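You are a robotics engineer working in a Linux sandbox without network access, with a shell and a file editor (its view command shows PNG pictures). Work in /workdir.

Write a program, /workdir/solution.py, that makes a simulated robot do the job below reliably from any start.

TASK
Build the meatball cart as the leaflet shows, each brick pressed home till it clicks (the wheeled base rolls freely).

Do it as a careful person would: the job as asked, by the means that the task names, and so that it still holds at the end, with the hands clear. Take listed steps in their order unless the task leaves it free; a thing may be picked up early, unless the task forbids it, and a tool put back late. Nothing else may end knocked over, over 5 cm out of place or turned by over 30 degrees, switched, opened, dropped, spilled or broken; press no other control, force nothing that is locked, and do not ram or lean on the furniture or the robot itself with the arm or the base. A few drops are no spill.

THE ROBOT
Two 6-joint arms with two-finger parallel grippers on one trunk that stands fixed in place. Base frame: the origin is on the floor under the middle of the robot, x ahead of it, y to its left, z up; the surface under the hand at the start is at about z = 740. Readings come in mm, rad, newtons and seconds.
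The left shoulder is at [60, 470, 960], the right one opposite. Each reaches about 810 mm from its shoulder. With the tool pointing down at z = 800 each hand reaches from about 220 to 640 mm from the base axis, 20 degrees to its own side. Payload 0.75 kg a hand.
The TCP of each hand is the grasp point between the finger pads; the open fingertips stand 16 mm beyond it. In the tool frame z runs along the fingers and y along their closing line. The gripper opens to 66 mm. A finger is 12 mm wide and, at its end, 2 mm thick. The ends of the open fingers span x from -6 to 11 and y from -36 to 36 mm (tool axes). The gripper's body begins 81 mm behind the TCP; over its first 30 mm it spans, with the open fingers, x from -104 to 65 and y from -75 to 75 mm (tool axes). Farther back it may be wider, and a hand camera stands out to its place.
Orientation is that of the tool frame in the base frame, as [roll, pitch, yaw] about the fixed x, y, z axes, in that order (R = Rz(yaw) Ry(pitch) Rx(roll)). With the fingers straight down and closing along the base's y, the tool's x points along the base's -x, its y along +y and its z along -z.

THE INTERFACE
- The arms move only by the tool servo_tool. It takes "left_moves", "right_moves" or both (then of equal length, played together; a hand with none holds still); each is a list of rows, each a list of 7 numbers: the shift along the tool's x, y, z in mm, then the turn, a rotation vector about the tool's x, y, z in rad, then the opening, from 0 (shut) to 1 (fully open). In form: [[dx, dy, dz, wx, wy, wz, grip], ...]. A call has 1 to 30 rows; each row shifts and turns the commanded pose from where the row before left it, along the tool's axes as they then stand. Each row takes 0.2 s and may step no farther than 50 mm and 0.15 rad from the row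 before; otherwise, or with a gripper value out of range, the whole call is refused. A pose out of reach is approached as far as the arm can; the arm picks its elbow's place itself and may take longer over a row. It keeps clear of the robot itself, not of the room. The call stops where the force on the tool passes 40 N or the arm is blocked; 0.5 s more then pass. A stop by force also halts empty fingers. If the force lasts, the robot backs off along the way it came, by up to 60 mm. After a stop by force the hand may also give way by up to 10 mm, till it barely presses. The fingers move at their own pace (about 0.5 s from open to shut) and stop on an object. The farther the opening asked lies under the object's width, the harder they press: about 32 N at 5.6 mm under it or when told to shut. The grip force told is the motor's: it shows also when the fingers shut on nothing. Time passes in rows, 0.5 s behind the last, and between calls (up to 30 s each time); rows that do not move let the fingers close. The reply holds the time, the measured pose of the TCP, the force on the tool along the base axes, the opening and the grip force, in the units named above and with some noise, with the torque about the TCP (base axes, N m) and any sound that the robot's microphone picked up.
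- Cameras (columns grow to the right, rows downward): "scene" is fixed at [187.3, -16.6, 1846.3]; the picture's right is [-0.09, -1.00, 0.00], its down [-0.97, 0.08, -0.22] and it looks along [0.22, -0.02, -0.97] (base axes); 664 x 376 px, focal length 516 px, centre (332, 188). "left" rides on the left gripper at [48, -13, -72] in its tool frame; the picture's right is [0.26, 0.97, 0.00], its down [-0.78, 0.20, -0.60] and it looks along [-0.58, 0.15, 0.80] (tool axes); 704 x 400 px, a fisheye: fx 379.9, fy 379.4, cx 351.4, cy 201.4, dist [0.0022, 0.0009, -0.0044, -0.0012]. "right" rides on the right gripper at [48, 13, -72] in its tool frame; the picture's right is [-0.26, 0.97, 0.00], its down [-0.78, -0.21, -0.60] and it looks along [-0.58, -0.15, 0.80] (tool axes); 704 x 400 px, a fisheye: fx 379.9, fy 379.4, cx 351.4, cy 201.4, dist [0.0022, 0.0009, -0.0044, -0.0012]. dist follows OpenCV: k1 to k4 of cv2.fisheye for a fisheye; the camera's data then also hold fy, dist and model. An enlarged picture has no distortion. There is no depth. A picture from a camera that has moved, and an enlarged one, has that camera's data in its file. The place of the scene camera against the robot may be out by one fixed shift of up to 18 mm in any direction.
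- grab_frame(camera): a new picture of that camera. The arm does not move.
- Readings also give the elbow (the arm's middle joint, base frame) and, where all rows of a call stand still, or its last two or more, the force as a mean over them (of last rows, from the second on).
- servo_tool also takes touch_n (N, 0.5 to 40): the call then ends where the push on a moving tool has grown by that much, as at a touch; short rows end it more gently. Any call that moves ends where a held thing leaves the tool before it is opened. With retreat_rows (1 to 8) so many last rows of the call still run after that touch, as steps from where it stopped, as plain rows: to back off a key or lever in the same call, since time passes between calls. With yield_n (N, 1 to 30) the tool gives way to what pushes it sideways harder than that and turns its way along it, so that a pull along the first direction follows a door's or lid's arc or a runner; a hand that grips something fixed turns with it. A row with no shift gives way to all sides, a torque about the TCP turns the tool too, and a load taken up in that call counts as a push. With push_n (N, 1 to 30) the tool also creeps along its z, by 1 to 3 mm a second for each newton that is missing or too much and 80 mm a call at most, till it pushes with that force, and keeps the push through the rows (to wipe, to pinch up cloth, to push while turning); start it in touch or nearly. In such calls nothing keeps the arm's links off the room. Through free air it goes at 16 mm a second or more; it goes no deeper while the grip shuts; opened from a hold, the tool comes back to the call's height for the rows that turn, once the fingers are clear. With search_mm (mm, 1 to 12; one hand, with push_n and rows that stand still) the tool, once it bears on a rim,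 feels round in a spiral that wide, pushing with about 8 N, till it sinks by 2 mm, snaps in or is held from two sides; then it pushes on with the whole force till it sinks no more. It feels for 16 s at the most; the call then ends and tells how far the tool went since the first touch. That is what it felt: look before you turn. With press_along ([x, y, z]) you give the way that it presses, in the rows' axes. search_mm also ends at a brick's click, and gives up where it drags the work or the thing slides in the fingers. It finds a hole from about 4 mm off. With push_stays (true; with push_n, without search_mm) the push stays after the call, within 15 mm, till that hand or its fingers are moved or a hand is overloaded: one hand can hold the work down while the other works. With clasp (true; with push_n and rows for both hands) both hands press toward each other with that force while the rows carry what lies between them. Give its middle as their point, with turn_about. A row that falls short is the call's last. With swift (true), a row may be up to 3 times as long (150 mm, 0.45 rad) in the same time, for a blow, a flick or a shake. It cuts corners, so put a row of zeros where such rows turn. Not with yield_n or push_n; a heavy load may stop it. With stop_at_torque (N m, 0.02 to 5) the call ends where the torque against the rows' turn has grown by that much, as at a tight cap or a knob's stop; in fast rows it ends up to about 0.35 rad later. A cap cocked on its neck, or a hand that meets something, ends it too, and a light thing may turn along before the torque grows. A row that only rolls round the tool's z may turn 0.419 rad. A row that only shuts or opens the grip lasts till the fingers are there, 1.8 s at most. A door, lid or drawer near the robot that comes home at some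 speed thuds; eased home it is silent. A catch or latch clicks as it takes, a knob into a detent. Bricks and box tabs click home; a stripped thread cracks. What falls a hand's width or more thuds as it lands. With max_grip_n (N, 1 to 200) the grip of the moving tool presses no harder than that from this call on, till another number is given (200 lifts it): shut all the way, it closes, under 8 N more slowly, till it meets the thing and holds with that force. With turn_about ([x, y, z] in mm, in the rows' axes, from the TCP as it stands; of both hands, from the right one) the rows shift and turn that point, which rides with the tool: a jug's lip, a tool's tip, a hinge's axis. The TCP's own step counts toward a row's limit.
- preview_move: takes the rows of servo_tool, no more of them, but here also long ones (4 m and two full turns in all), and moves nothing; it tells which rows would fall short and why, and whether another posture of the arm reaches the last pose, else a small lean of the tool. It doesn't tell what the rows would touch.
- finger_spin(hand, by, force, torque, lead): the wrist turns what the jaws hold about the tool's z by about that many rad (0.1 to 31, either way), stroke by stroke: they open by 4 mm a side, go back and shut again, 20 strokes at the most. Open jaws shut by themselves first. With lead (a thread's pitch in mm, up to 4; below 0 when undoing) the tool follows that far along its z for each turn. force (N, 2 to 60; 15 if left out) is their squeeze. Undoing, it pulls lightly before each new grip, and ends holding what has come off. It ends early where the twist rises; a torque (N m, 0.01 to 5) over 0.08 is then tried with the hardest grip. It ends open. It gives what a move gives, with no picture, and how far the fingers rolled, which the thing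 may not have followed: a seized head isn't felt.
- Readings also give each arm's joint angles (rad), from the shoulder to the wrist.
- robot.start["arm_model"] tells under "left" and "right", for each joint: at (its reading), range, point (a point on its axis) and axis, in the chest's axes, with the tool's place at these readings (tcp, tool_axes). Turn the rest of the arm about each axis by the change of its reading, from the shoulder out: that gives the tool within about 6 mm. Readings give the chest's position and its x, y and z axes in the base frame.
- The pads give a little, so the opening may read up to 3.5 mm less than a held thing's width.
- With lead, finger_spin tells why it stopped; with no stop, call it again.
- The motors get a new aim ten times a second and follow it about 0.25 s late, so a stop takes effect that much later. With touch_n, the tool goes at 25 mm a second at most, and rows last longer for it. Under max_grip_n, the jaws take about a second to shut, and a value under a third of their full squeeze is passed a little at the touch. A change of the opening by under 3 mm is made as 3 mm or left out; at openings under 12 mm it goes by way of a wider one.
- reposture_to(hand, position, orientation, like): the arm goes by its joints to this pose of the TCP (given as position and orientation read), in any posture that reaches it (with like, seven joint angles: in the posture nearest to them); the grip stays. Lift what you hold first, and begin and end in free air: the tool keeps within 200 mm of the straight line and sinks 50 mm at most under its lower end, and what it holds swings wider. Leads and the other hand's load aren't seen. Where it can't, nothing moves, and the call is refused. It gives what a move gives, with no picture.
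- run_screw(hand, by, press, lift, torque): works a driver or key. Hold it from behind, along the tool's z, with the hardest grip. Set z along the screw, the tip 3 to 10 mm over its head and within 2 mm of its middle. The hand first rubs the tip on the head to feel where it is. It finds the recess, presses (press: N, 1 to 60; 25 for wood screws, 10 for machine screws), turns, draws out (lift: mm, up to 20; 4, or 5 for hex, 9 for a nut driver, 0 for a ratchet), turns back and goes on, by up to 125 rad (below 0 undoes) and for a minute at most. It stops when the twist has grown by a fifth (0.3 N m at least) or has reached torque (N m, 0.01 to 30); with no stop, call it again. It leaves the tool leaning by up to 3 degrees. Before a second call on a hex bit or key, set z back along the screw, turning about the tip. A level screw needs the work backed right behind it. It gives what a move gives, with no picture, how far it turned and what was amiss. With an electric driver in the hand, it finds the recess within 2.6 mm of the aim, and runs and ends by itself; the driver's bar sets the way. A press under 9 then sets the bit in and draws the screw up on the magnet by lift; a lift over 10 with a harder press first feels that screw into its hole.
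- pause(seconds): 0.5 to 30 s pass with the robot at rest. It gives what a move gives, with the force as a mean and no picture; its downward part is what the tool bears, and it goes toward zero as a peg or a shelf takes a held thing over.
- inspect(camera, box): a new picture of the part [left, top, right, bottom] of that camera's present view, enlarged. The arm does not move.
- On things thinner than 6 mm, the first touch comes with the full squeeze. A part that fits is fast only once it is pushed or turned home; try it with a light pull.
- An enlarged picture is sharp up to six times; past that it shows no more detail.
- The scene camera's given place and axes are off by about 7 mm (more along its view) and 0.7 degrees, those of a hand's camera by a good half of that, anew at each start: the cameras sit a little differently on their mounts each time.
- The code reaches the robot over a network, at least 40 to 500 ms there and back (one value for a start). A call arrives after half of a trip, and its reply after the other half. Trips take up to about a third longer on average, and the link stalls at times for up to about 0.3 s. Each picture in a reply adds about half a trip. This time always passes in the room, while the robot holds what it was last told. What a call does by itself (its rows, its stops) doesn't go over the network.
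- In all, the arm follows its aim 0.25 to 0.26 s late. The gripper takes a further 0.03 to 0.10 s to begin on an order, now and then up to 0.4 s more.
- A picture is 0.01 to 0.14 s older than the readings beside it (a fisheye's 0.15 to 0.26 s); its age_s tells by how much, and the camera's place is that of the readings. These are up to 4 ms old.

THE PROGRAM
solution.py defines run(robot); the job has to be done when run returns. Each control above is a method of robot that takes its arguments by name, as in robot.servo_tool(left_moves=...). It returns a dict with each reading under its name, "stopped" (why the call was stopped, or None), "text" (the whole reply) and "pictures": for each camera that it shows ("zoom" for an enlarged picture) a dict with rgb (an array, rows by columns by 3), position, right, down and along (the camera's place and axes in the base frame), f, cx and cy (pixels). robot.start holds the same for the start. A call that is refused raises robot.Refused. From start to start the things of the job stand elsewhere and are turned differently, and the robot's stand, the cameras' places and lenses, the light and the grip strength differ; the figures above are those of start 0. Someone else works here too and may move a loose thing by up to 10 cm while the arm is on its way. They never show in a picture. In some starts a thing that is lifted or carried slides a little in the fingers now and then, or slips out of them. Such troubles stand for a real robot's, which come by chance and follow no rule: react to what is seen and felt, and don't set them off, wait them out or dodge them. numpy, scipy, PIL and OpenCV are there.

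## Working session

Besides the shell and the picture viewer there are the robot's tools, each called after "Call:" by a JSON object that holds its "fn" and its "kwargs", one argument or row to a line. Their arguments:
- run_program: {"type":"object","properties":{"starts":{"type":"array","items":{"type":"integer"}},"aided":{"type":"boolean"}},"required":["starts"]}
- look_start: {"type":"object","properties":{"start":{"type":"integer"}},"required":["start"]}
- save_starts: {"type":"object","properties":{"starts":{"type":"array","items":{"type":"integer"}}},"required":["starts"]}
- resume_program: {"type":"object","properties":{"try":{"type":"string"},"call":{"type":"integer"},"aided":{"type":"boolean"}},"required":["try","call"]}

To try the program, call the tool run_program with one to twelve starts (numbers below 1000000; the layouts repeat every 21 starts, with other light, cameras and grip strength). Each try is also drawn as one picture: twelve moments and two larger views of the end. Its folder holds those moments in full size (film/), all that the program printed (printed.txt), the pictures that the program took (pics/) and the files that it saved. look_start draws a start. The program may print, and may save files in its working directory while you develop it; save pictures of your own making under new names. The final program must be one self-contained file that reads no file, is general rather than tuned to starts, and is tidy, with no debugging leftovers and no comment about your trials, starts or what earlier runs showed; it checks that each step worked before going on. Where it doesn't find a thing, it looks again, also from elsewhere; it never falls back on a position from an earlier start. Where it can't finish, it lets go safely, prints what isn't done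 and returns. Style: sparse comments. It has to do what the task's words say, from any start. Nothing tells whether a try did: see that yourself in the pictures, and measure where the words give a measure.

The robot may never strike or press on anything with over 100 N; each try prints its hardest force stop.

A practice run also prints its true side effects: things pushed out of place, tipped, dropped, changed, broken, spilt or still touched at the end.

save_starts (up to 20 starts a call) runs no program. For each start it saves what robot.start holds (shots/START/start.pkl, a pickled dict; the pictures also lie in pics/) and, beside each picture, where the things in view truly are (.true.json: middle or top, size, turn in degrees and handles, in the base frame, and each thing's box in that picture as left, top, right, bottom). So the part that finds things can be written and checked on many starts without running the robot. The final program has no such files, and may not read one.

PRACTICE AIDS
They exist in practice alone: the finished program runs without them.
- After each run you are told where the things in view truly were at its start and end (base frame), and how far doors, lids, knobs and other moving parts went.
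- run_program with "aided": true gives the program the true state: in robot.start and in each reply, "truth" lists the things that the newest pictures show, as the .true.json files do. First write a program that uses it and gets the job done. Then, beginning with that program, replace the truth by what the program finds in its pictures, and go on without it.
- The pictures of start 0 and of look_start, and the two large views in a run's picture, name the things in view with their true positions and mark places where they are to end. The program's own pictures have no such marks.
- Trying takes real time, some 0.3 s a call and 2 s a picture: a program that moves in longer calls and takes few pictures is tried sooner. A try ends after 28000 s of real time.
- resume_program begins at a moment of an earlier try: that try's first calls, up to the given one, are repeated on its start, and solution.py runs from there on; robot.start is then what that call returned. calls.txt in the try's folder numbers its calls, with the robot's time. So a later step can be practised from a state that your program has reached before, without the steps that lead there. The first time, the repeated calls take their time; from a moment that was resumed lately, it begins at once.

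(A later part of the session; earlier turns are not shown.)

```bash
cd /workdir; wc -l src/*.py; cat src/9_job.py
```

```text
    97 src/1_geom.py
   237 src/2_shapes.py
   145 src/3_vision.py
   207 src/4_find.py
   139 src/5_arm.py
   247 src/6_hand.py
   333 src/7_scene.py
   286 src/8_plan.py
   587 src/9_job.py
  2278 total


# ---------------------------------------------------------------- the job

def lookouts(radius, height, tilt, azimuths):
    return [(azimuth, radius, height, 0, tilt, 0) for azimuth in azimuths]


# For the left arm; the right one's are mirrored.
PARK = (0.3, 333, 1050, 0, 0.44, 0)
SURVEY = lookouts(333, 1050, 0.44, (0.3, -0.12, -0.54, -0.92, -1.25)) + lookouts(450, 1020, 0.28, (-0.85, -0.5, -0.1))
SECOND_LOOKS = lookouts(280, 1050, 0.5, (0.1, -0.33, -0.73, -1.1)) + lookouts(420, 1030, 0.33, (-1.05, -0.68, -0.3, 0.15))


def thumb_spots(kind, place):
    """Where a part on the cart can be pressed without tipping the cart over an axle."""
    offsets = {WINDOW: (), SLOPE: (-14,), ROOF: (0, -43, 43)}.get(kind, (0,))
    return [apply(place, (x, 0, kind.height)).clip((-43, -99, 0), (43, 99, 999)) for x in offsets]


class Stuck(Exception):
    """The job cannot go on."""


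class Seat:
    """A held part's place on the cart, with the neighbours that it has to slide down."""

    def __init__(self, hand, cart, place):
        self.hand, self.cart, self.place, self.kind = hand, cart, place, hand.load
        self.hold, self.clicks = hand.hold, hand.clicks
        self.misses, self.bias = [], np.zeros(3)
        blocks = np.array([block for block in cart.kind.blocks if block[6] > place[2, 3] + STUD_H + 1]).reshape(-1, 7)
        foot = apply(place, self.kind.shape.points[self.kind.shape.kinds == FOOT])
        self.gate, self.aside = STUD_H, np.zeros(3)
        for way in (EX, -EX, EY, -EY):
            met = block_gaps(foot - 2 * way, blocks).min(0) < 0
            if met.any():
                self.gate = max(self.gate, blocks[met, 6].max() - place[2, 3])
                self.aside += way
        self.slot = self.gate > 10 and not self.aside.any()
        # Beside one neighbour the part comes in at a slant and rolls the cart a little, which lines the two up.
        radial = unit((cart.pose[:3, 3] - hand.arm.shoulder) * (1, 1, 0))
        self.slant = 0.35 * radial * np.sign(radial @ cart.pose[:3, :3] @ self.aside)
        self.sill = self.gate if self.gate < 10 else STUD_H  # the height at which it may first touch something
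        self.hover = 12.0 if self.aside[0] else self.sill + (2.8 if self.kind.nx > 1 else 3.8)
        # The windows stand outside the axles, where a hard push tips the cart.
        self.light_push = min(max(16, 8 + 2.6 * self.kind.nx * self.kind.ny), 13 if self.kind is WINDOW else 29 if self.kind.height > PLATE else 22)
        self.hard_push = 24 if self.kind is WINDOW else 36

    @property
    def clicked(self):
        return self.hand.clicks > self.clicks

    def over(self, height):
        """The fingertips' pose that holds the part so high on the way to its place."""
        way = EZ * height + self.slant * (np.clip(height, 2, self.gate + 12) - STUD_H)
        return shift(*way) @ self.cart.pose @ shift(*self.bias - self.aside * (1.5, 0.1, 0)) @ self.place @ inv(self.hand.hold)

    def offset(self):
        """The part's shift and turn from its place, in the cart's axes."""
        return gap_between(self.place, inv(self.cart.pose) @ self.hand.tips @ self.hand.hold)

    def measure(self, pic):
        """The offset of a part that touches the cart, as one picture shows it."""
        held, grid = self.hand.fingers @ self.hand.hold, np.arange(-4.5, 4.6, 1.5)
        T = held @ inv(shift(z=3) @ self.place)
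        poses = T @ pose_grid(list(itertools.product(grid, grid, grid[1:-1])), [EZ * 0])
        fit = search(pic, self.cart.kind.shape, T, poses, self.hand.blockers(pic), spread(3, 3, 2, 0.05, 0.05, 0.03), 4)
        note("  seen", gap_between(self.place, inv(fit.T) @ held) * DEG, round(fit.support, 2), round(fit.count))  # dbg
        return gap_between(self.place, inv(fit.T) @ held) if fit.support > 0.5 else np.full(6, np.inf)

    def came_along(self, before, after):
        """Whether the cart has kept its place in the picture while the hand rose."""
        mask = silhouette(after, self.cart.kind.bulk, self.hand.fingers @ self.hand.hold @ inv(self.place))
        for shape, T in self.hand.blockers(after):
            mask &= ~swell(silhouette(after, shape.solids(), T), 5)
        a, b = (np.dstack(pic.slopes(3.0))[::SHRINK, ::SHRINK][mask].ravel() for pic in (before, after))
        note("  along", round(unit(a) @ unit(b), 2), mask.sum())  # dbg
        return unit(a) @ unit(b) > 0.55

    def learn(self, offset):
        """Aims the next landing against what the earlier ones were off by."""
        if np.hypot(*offset[:2]) < 4:
            self.misses.append(((offset[:3] - self.bias) * (1, 1, 0)).clip(-1.8, 1.8))
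            self.bias = -np.sum(self.misses[-4:], 0) / (len(self.misses[-4:]) + 1)

    def roll_along(self):
        """A cart that the part bears on has followed the hand."""
        self.cart.pose = self.cart.pose @ shift(self.offset()[0])


class Job:
    def __init__(self, robot):
        self.hands = [Hand(robot, side) for side in ("left", "right")]
        self.scene = Scene(self.hands)
        self.planner = Planner(self.scene)
        self.built = 0  # how many of the leaflet's parts are on the cart
        self.despaired = set()  # kinds that a search has not found

    @property
    def loose(self):
        """How many of the parts on the cart have still to click."""
        return self.built - sum(hand.clicks - hand.pops for hand in self.hands)

    def set_built(self, cart, count):
        self.built, cart.kind = count, cart_with(count)
        self.scene.stock = [cart.kind] + STOCK[count + 1:]

    def lookout(self, hand, place):
        return hand.arm.from_polar(hand.arm.at_ease(np.array(place) * (hand.outward, 1, 1, 1, 1, 1)))

    def steady(self, hand):
        if hand.adrift:
            hand.glide(shift(z=35 * (hand.tips[2, 3] < TABLE + 230)) @ hand.tips)
            hand.anchor()

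    def travel(self, hand, goal, still=0):
        """Goes to a pose over whatever is in between; the other hand makes room first."""
        self.steady(hand)
        way = self.scene.route(hand, goal, 14)
        path = [X for v, w in zip(way, way[1:]) if np.abs((v - w) * (300, 1, 1, 100, 100, 100)).max() > 0.5
                for X in eased(lambda t: hand.arm.from_polar(v + (w - v) * t), 35 if hand.load else 45)] or [goal]
        other = self.hands[hand is self.hands[0]]
        if min(apart(X, other.tips) for X in path) < 340 and apart(other.tips, self.lookout(other, PARK)) > 30:
            self.park(other)
        hand.follow(path, still)
        if np.linalg.norm((hand.tips - goal)[:3, 3]) > 7.5:  # the commanded pose is not what it is taken to be
            hand.adrift = True
            self.steady(hand)
            hand.glide(goal, still=still)
            note("  anchored", gap_between(goal, hand.tips)[:3])  # dbg

    def park(self, hand):
        self.steady(hand)
        way = self.scene.route(hand, self.lookout(hand, PARK), 14)
        hand.follow([X for v, w in zip(way, way[1:]) if np.abs(v - w).max() > 0.01
                     for X in eased(lambda t: hand.arm.from_polar(v + (w - v) * t), 45)])

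    def survey(self):
        shots = []
        for hand in self.hands:
            hand.grip = OPEN
            hand.anchor()
            self.park(hand)
        for hand in self.hands:
            pics = []
            for place in SURVEY:
                self.travel(hand, self.lookout(hand, place), still=2)
                pics.append(hand.picture())
            hand.find_fingers(pics)
            shots += [(hand, pic) for pic in pics]
        trace("shots", shots)  # dbg
        self.scene.learn(shots)
        return True

    def look(self, hand, focus=None, pic=None, **search):
        fits = self.scene.study(hand, pic or hand.inspect(), focus, **search)
        note("  look", focus.kind.name if focus else "", (round(fits[focus].support, 2), round(fits[focus].count)) if focus in fits else "not seen" if focus else "")  # dbg
        return focus in fits

    def vantage(self, hand, point, distance, roll=0.0):
        """A pose from which the hand's camera sees a point, or None."""
        camera, azimuth = inv(hand.fingers), np.arctan2(*(point - hand.arm.shoulder)[1::-1])
        for tilt in (0.35, 0.15, 0.55, -0.05, -0.25):
            R = rot(EZ * azimuth) @ rot(EY * tilt) @ DOWN @ rot(EZ * roll)
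            X = pose(R, point - R @ apply(camera, (0, -0.1 * distance, distance)))
            if hand.arm.reaches(X) and self.scene.clearance(apply(X, hand.outline()), self.scene.blocks()) > 20:
                return X

    def glance(self, point, roll, **search):
        """Looks at a point with the nearer hand."""
        for hand in sorted(self.hands, key=lambda hand: np.linalg.norm(point - hand.arm.shoulder)):
            X = self.vantage(hand, point, 240, roll)
            if X is not None:
                hand.grip = OPEN
                self.travel(hand, X, still=2)
                self.look(hand, **search)
                return

    def confirm(self, part):
        """Looks from other sides for a part that did not show, and forgets it if it still does not."""
        for roll in (0.0, 1.2, -1.2):
            if part in self.scene.parts and part.unseen:
                self.glance(part.pose[:3, 3], roll, focus=part)
        if part in self.scene.parts and part.unseen:
            self.scene.remove(part)

    def search(self, kind):
        """Looks for a missing part round where it was last, then over the whole table."""
        scene = self.scene
        if kind in scene.last_seen:
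            middle = level(scene.last_seen[kind])[:3, 3] + 20 * EZ
            ring = [(middle + 110 * way, 0.0) for way in circle(5)]
            for point, roll in [(middle, 0.0), (middle, 1.3), (middle, -1.3), *ring]:
                if kind in scene.missing():
                    self.glance(point, roll, sought=kind, around=point)
        for place, hand in itertools.product(SECOND_LOOKS + SURVEY, self.hands):
            if kind in scene.missing():
                self.travel(hand, self.lookout(hand, place), still=2)
                self.look(hand, sought=kind)
        if kind in scene.missing():
            self.despaired.add(kind)

    def locate(self, *needed):
        """Accounts for all parts. Returns those of the kinds needed."""
        scene = self.scene
        for part in list(scene.parts):
            self.confirm(part)
        for kind in scene.missing():
            if kind not in self.despaired or kind in needed and not scene.of_kind(kind):
                self.search(kind)
        for kind in needed:
            if not scene.of_kind(kind):
                raise Stuck(f"the {kind.name} is nowhere to be seen")
        return [scene.of_kind(kind) for kind in needed]

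    def rise_over(self, part, X):
        """How far to lift the hand from a part, so that its camera sees the part well."""
        return max(TABLE + 55 - X[2, 3], part.blocks[:, 6].max() + 7 - X[2, 3], 24)

    def pick(self, move):
        hand, part, grasp, planned = move.hand, move.part, move.grasp, move.part.pose
        note("pick", part.kind.name, hand.side, part.pose[:2, 3].round(), "cost", round(move.cost), "tilt", grasp.tilt, "off", grasp.offset, "z", grasp.pose[2, 3].round(1), "open", move.opening, "STUDS" * grasp.on_studs, "ASTRAY" * int(part.astray))  # dbg
        hand.grip = move.opening
        part.misses.append(planned @ grasp.pose)
        self.travel(hand, shift(z=self.rise_over(part, planned @ grasp.pose)) @ planned @ grasp.pose, still=2)
        if not self.look(hand, part):
            raise Trouble(f"the {part.kind.name} was not where it had been")
        if apart(planned, part.pose) > 15 or self.planner.take(hand, part, grasp).cost >= NO_WAY:
            raise Trouble(f"the {part.kind.name} needs another grip")
        self.straddle(hand, part, grasp)
        part.unseen = True
        hand.close_on(part.kind, part.pose, grasp)
        self.scene.remove(part)
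        note("  shut", hand.opening, hand.reply[hand.side + "_grip_force"])  # dbg
        hand.glide(shift(z=20) @ hand.tips, still=1)
        self.look(hand)

    def straddle(self, hand, part, grasp):
        """Lowers the open fingers round a part."""
        gap, X = (hand.grip - grasp.width) / 2, part.pose @ grasp.pose
        up, corner = unit(EZ - X[2, 1] * X[:3, 1]), 5 * abs(X[2, 0])
        upright = pose(X[:3, :3].T @ np.c_[np.cross(X[:3, 1], up), X[:3, 1], up])
        above = max(((apply(part.pose, part.kind.corners) - X[:3, 3]) @ up).max() + 3 + corner / 2, 5)
        grounded = int(grasp.on_studs or X[2, 3] < TABLE + 1 + corner)
        near = (0.8, 0.8, 1.5) if grasp.on_studs else (1.5, 0.25 + 0.2 * gap, 1.5)

        def goal(height, across=0.0):
            return shift(*up * (height - grounded)) @ part.pose @ grasp.pose @ shift(0, across)

        for across in (0, 0, 0.8, -0.8, 1.6, -1.6):
            if gap < 4 or hand.tips[2, 3] < goal(above)[2, 3]:
                hand.glide(goal(above), still=1)
                if not self.look(hand, part):
                    break
                hand.settle(goal(above, across), near, upright)
                hand.sink(goal(0, across))
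            else:
                hand.glide(goal(0), 8, still=1)
            for n in range(5):
                x, y, z = (inv(goal(0, across) @ upright) @ hand.tips @ upright)[:3, 3]
                note("  at", np.array([x, y, z]), hand.force.round())  # dbg
                if z > 3.5 and (hand.force[2] > 7 or n or gap < 4):
                    break
                if abs(x) < 1.5 + n / 2 and abs(y) < 2.5 and -1 - n / 4 - grounded < z < 1.8 + n / 4:
                    return
                hand.retrim(0.7, shift(z=z * (hand.force[2] > 8)) @ goal(0, across))
                hand.sink(goal(0, across), 8)
        raise Trouble(f"the fingers do not get round the {part.kind.name}")

    def release(self, hand, gap, rise):
        hand.load = None
        hand.relax()
        hand.set_grip(min(hand.grasp.width + 2 * min(gap, hand.grasp.gaps[0]), OPEN))
        hand.glide(shift(z=rise) @ hand.tips, 8, still=1)

    def put_down(self, hand, W):
        kind = hand.load
        note("put", kind.name, W[:2, 3].round(), round(tilt_of(W), 2))  # dbg
        self.travel(hand, shift(z=25) @ W @ inv(hand.hold), still=2)
        hand.refit(hand.picture())
        self.look(hand, pic=hand.pic)
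        if self.scene.clearance(apply(W, np.vstack([kind.sole, kind.bulk[0]])), self.scene.blocks()) < 3:
            raise Trouble(f"the place for the {kind.name} is taken")
        hand.glide(shift(z=-2) @ W @ inv(hand.hold), 8)
        part = self.scene.add(kind, hand.tips @ hand.hold)
        note("  down", gap_between(hand.tips @ hand.hold, W) * DEG, hand.force)  # dbg
        if tilt_of(W) > 0.1:
            part.pose = settled(kind, hand.tips @ hand.hold)
        part.unseen = True
        self.release(hand, 3.5, self.rise_over(part, hand.tips))
        self.look(hand, part)

    def watch(self, seat, pic=None):
        if not self.look(seat.hand, seat.cart, pic):
            raise Trouble("the cart is not where it was")
        if np.linalg.norm(gap_between(seat.hold, seat.hand.hold)[3:]) > 0.1:
            raise Trouble(f"the {seat.kind.name} has turned in the fingers")

    def thread(self, seat):
        """Lowers a part past the tall neighbours that stand close to its place."""
        hand = seat.hand
        for _ in range(10):
            hand.settle(seat.over(seat.gate + 3), np.array([0.5, 0.6, 1.4]) + np.abs(seat.aside), hand.hold, slant=seat.slant)
            hand.sink(seat.over(seat.gate - 5))
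            self.scene.loosen(seat.cart, 2)
            self.watch(seat)
            note("  thread", seat.offset() * DEG, hand.force.round())  # dbg
            if seat.offset()[2] < seat.gate - 2.5 and np.linalg.norm(seat.offset()[3:5]) < 0.035:
                return
            hand.glide(seat.over(seat.gate + 7), 8, still=1)
            self.watch(seat)
        raise Trouble(f"the {seat.kind.name} does not pass its neighbours")

    def land(self, seat):
        """Sets a part on its studs and presses. Tells whether it has gone onto them; if not, it is lifted again."""
        hand, hops, rise = (seat.hand, 2, 4) if seat.slot else (seat.hand, 6, 10)
        hand.settle(seat.over(seat.hover), (0.6, 0.6, 1.3), hand.hold, hops, rise, seat.slant)
        if seat.offset()[2] > seat.gate - 3 > seat.hover:  # it has come down on a neighbour
            hand.glide(seat.over(seat.gate + 7), 8, still=1)
            self.watch(seat)
            return False
        hand.sink(seat.over(seat.sill - 3.7))
        first = seat.offset(), hand.force  # dbg
        on_sill = seat.offset()[2] > seat.sill - 1.2 > STUD_H  # a push would turn it in the fingers
        if not (seat.clicked or on_sill):
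            hand.bear(seat.light_push, seat.over(-2)[2, 3])
        note("  land", first[0][:3], first[1][2], "->", seat.offset()[:3], hand.force[2], "CLICK" * seat.clicked)  # dbg
        seat.roll_along()
        if seat.clicked:
            return True
        offset = seat.measure(hand.inspect())
        if seat.kind.nx == 1 and abs(offset[2] - STUD_H) < 2.2:
            hand.deepen(offset[2] - STUD_H)
            offset = seat.measure(hand.pic)
        if np.hypot(*offset[:2]) < (2 if offset[2] < 2.2 else 0.45) and offset[2] < 4 or self.lift_off(seat, hand.pic):
            return True
        seat.learn(offset)
        self.scene.loosen(seat.cart, 3)
        self.watch(seat, hand.pic)
        return False

    def lift_off(self, seat, before):
        """Lifts a part off the studs. Tells if it is on them after all; the cart, which came up too, is then set down."""
        hand = seat.hand
        hand.relax()
        if seat.clicked:
            return True
        hand.glide(seat.over(max(seat.hover + 4, seat.offset()[2] + 8)), 8, still=1)
        if not seat.came_along(before, hand.inspect()):
            return False
        note("  CAME UP")  # dbg
        hand.glide(seat.over(0.5), 5, still=1)
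        return True

    def engage(self, seat):
        """Brings a held part onto its studs."""
        hand = seat.hand
        self.travel(hand, seat.over(seat.cart.kind.height + STUD_H + 14 - seat.place[2, 3]), still=2)
        self.watch(seat)
        hand.glide(seat.over(seat.gate + 4), 8, still=1)
        self.watch(seat)
        for _ in range(16):
            X = seat.over(0)
            if not hand.arm.reaches(X) or self.planner.room(X, hand.grasp.width + 2, self.scene.blocks()) < 0.3:
                raise Trouble(f"the {seat.kind.name} cannot be pressed on as it is held")
            if seat.offset()[2] > seat.gate - 2 > 10:
                self.thread(seat)
            if self.land(seat):
                return
        raise Trouble(f"the {seat.kind.name} does not find its studs")

    def press(self, seat):
        """Presses till the part clicks, and then a little harder, so that it is right home."""
        hand = seat.hand
        if not seat.clicked:
            hand.bear(seat.hard_push, seat.over(-1.5)[2, 3])
            note("  hard", seat.offset()[:3], hand.force[2], "CLICK" * seat.clicked)  # dbg
        if seat.clicked and hand.holding:
            hand.bear(min(hand.force[2] + 4 * min(seat.kind.ny, 2), seat.hard_push, 30), seat.over(-4)[2, 3])
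            note("  home", seat.offset()[:3], hand.force[2])  # dbg
        if hand.holding:
            seat.roll_along()

    def thumb(self, hand, cart, spot, blow):
        """Presses on a spot of the cart with the shut fingertips; the last push is harder by a blow (N)."""
        T, clicks = self.planner.thumb_pose(hand, cart, spot), hand.clicks
        if T is None or cart.unseen:
            return
        hand.grip = 0.0
        self.travel(hand, shift(z=STUD_H + 20) @ cart.pose @ T, still=3)
        hand.settle(shift(z=STUD_H + 7) @ cart.pose @ T, (1.2, 1.2, 2))
        hand.sink(cart.pose @ T)
        floor = (cart.pose @ T)[2, 3] - 4
        hand.bear(38, floor)
        if hand.clicks > clicks:
            hand.bear(hand.force[2] + 6, floor)
        elif hand.force[2] > 20 and blow:
            hand.lean(blow)
        note("  thumb", spot, gap_between(cart.pose @ T, hand.tips)[:3], hand.force, "CLICK" * (hand.clicks - clicks))  # dbg
        hand.relax()
        hand.glide(shift(z=25) @ hand.tips, 8, still=1)
        self.scene.loosen(cart, 3)
        self.look(hand, cart)

    def secure(self, hand, cart, near):
        """Presses on the cart's parts, the nearest to a place first, till all that came loose have clicked again."""
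        spots = [spot for _, kind, place in LEAFLET[:self.built] for spot in thumb_spots(kind, place)]
        for spot in sorted(spots, key=lambda spot: np.linalg.norm(spot - near[:3, 3])):
            if self.loose > 0:
                self.confirm(cart)
                self.thumb(hand, cart, spot, 0)

    def roll_back(self, seat):
        """Rolls a cart that has strayed back to its site, by the part just pressed on."""
        way = (inv(seat.cart.pose) @ self.planner.site)[0, 3]
        if abs(way) > 18:
            note("  roll back", way)  # dbg
            with contextlib.suppress(Trouble):
                seat.hand.relax()
                seat.hand.glide(seat.cart.pose @ shift(way) @ inv(seat.cart.pose) @ seat.hand.tips, 4, still=1)
            seat.roll_along()

    def mount(self, hand, cart, place):
        seat, pops = Seat(hand, cart, place), hand.pops
        note("mount", seat.kind.name, "gate", round(seat.gate, 1), seat.aside, "roll", hand.arm.joints(seat.over(0))[5].round(2))  # dbg
        checkpoint(self, locals())  # dbg
        try:
            self.engage(seat)
        except Trouble:
            if not (seat.clicked or hand.holding and seat.offset()[2] < STUD_H + 3 and self.lift_off(seat, hand.picture())):
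                raise
        self.press(seat)
        if seat.clicked and hand.holding and seat.kind.ny > 1:
            self.roll_back(seat)
        self.set_built(cart, self.built + 1)
        self.scene.loosen(cart, 3)
        with contextlib.suppress(Trouble):
            self.release(hand, 2, 30)
            self.look(hand, cart)
        for blow, spot in itertools.product((8, 15, 22), thumb_spots(seat.kind, place)):
            if not seat.clicked or seat.kind is COUNTER and blow == 8:
                with contextlib.suppress(Trouble):
                    self.thumb(hand, cart, spot, blow * (not seat.clicked))
        if not seat.clicked:
            self.set_built(cart, self.built - 1)
            part = self.scene.add(seat.kind, cart.pose @ place)
            part.pose, part.unseen = shift(z=3) @ cart.pose @ place, True
            raise Trouble(f"the {seat.kind.name} did not click")
        if hand.pops > pops:
            self.secure(hand, cart, place)

    def shift_part(self, move):
        if not move:
            raise Trouble("there is no way to take a part")
        self.pick(move)
        self.put_down(move.hand, move.goal)

    def clearing(self, W, depth):
        """A move for a part that has fallen, or that lies deeper than that in the berth of a cart at W."""
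        parts, inside = self.planner.in_the_way(W[None, :3, 3])
        order = sorted(zip(parts, inside[0]), key=lambda pair: -pair[1] - pair[0].pose[2, 3])
        return next(filter(None, (self.planner.rescue(part) for part, by in order
                                  if (part.astray or by > depth) and len(part.misses) < 4)), None)

    def set_up(self):
        """Brings the base to a place where one hand can reach all of it."""
        (base, *_), = self.locate(BASE)
        move = self.planner.choose_site(base)
        first = self.clearing(move.goal, 0) if move else self.planner.rescue(base) or self.planner.way_for(base)
        self.shift_part(first or move)
        return not first

    def add(self, count):
        """Does the next thing towards a cart with that many parts on. Tells whether it has them."""
        if self.built >= count:
            return True
        planner, (_, kind, place) = self.planner, LEAFLET[self.built]
        (cart, *_), parts = self.locate(self.scene.stock[0], kind)
        move = self.clearing(cart.pose, 20)
        if move:
            return self.shift_part(move)
        for hand in sorted(self.hands, key=lambda hand: hand is not planner.builder):
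            if seatings := planner.seatings(hand, cart, kind, place):
                planner.builder = hand
                break
        else:
            raise Stuck("the cart is out of reach")
        move = best(planner.direct(hand, part, seatings) for part in parts)
        if move:
            self.pick(move)
            self.mount(hand, cart, move.goal)
            return True

        def judge(part, W):
            return min(25.0, planner.direct(hand, part, seatings, W).cost - seatings[0][0].cost - seatings[0][1])

        move = best(planner.transfer(part, functools.partial(judge, part)) for part in parts)
        self.shift_part(move or best(map(planner.way_for, parts)))

    def check(self):
        """Looks the cart over, and presses again if a part is still loose."""
        (cart, *_), = self.locate(self.scene.stock[0])
        self.secure(self.planner.builder, cart, shift(z=cart.kind.height))
        return True

    def stow(self, hand):
        """Sets a held part down on the nearest free spot, or else where it was taken."""
        part = Part(hand.load, level(hand.tips @ hand.hold))
        move = self.planner.rescue(part, [Move(0.0, hand, part, Grasp(inv(hand.hold), hand.grasp.width), None)])
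        try:
            self.put_down(hand, move.goal if move else self.scene.last_seen[hand.load])
        except Trouble:
            if hand.load and hand.reply["stopped"]:  # it has come down on something, and is left there
                self.scene.last_seen[hand.load] = hand.tips
                self.release(hand, 3.5, 40)
            raise

    def recover(self):
        """Gets both hands empty and into free air."""
        for hand in self.hands:
            if hand.load and not hand.holding:
                note("LOST", hand.load.name, hand.opening, hand.tips[:3, 3])  # dbg
                self.scene.last_seen[hand.load], hand.load = hand.tips, None
            if hand.grip == 0 and not hand.load:
                hand.set_grip(min(hand.opening + 6, OPEN))
            if hand.tips[2, 3] < TABLE + 50:
                hand.glide(shift(z=45) @ hand.tips)
            if hand.load:
                self.stow(hand)

    def persist(self, action, *args):
        """Repeats an action till it says that it is done, with a fresh start after each trouble."""
        troubled, reason = False, "too many tries"
        for _ in range(20):
            try:
                if troubled:
                    self.recover()
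                troubled = False
                if action(*args):
                    return
            except (Trouble, ValueError, cv2.error) as trouble:
                note("TROUBLE", trouble)  # dbg
                if not isinstance(trouble, Trouble): import traceback; note("BUG", traceback.format_exc())  # dbg
                troubled, reason = True, trouble
        raise Stuck(reason)

    def build(self):
        self.persist(self.survey)
        note("missing", [kind.name for kind in self.scene.missing()])  # dbg
        self.persist(self.set_up)
        self.assemble()

    def assemble(self):
        for count in range(self.built + 1, len(LEAFLET) + 1):
            checkpoint(self)  # dbg
            self.persist(self.add, count)
            note("DONE", count - 1, STOCK[count].name, "loose", self.loose, "cpu", round(time.process_time()))  # dbg
        self.persist(self.check)

    def retire(self):
        """Lets go of everything and takes both hands away."""
        self.recover()
        for hand in self.hands:
            self.park(hand)
        return True

    def report(self):
        for step, kind, _ in LEAFLET[self.built:]:
            print(f"Not done: the {kind.name} of step {step}.")
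        if self.loose > 0:
            print(f"Not done: {self.loose} of the parts came loose and did not click again.")
        elif self.built == len(LEAFLET):
            print("The cart is built, and every part has clicked.")


def run(robot):
    job = Job(robot)
    try:
        job.build()
    except Stuck as reason:
        print(f"Stopping: {reason}.")
    try:
        job.persist(job.retire)
    except Stuck as reason:
        print(f"Not done: the hands are not clear, as {reason}.")
    job.report()
```

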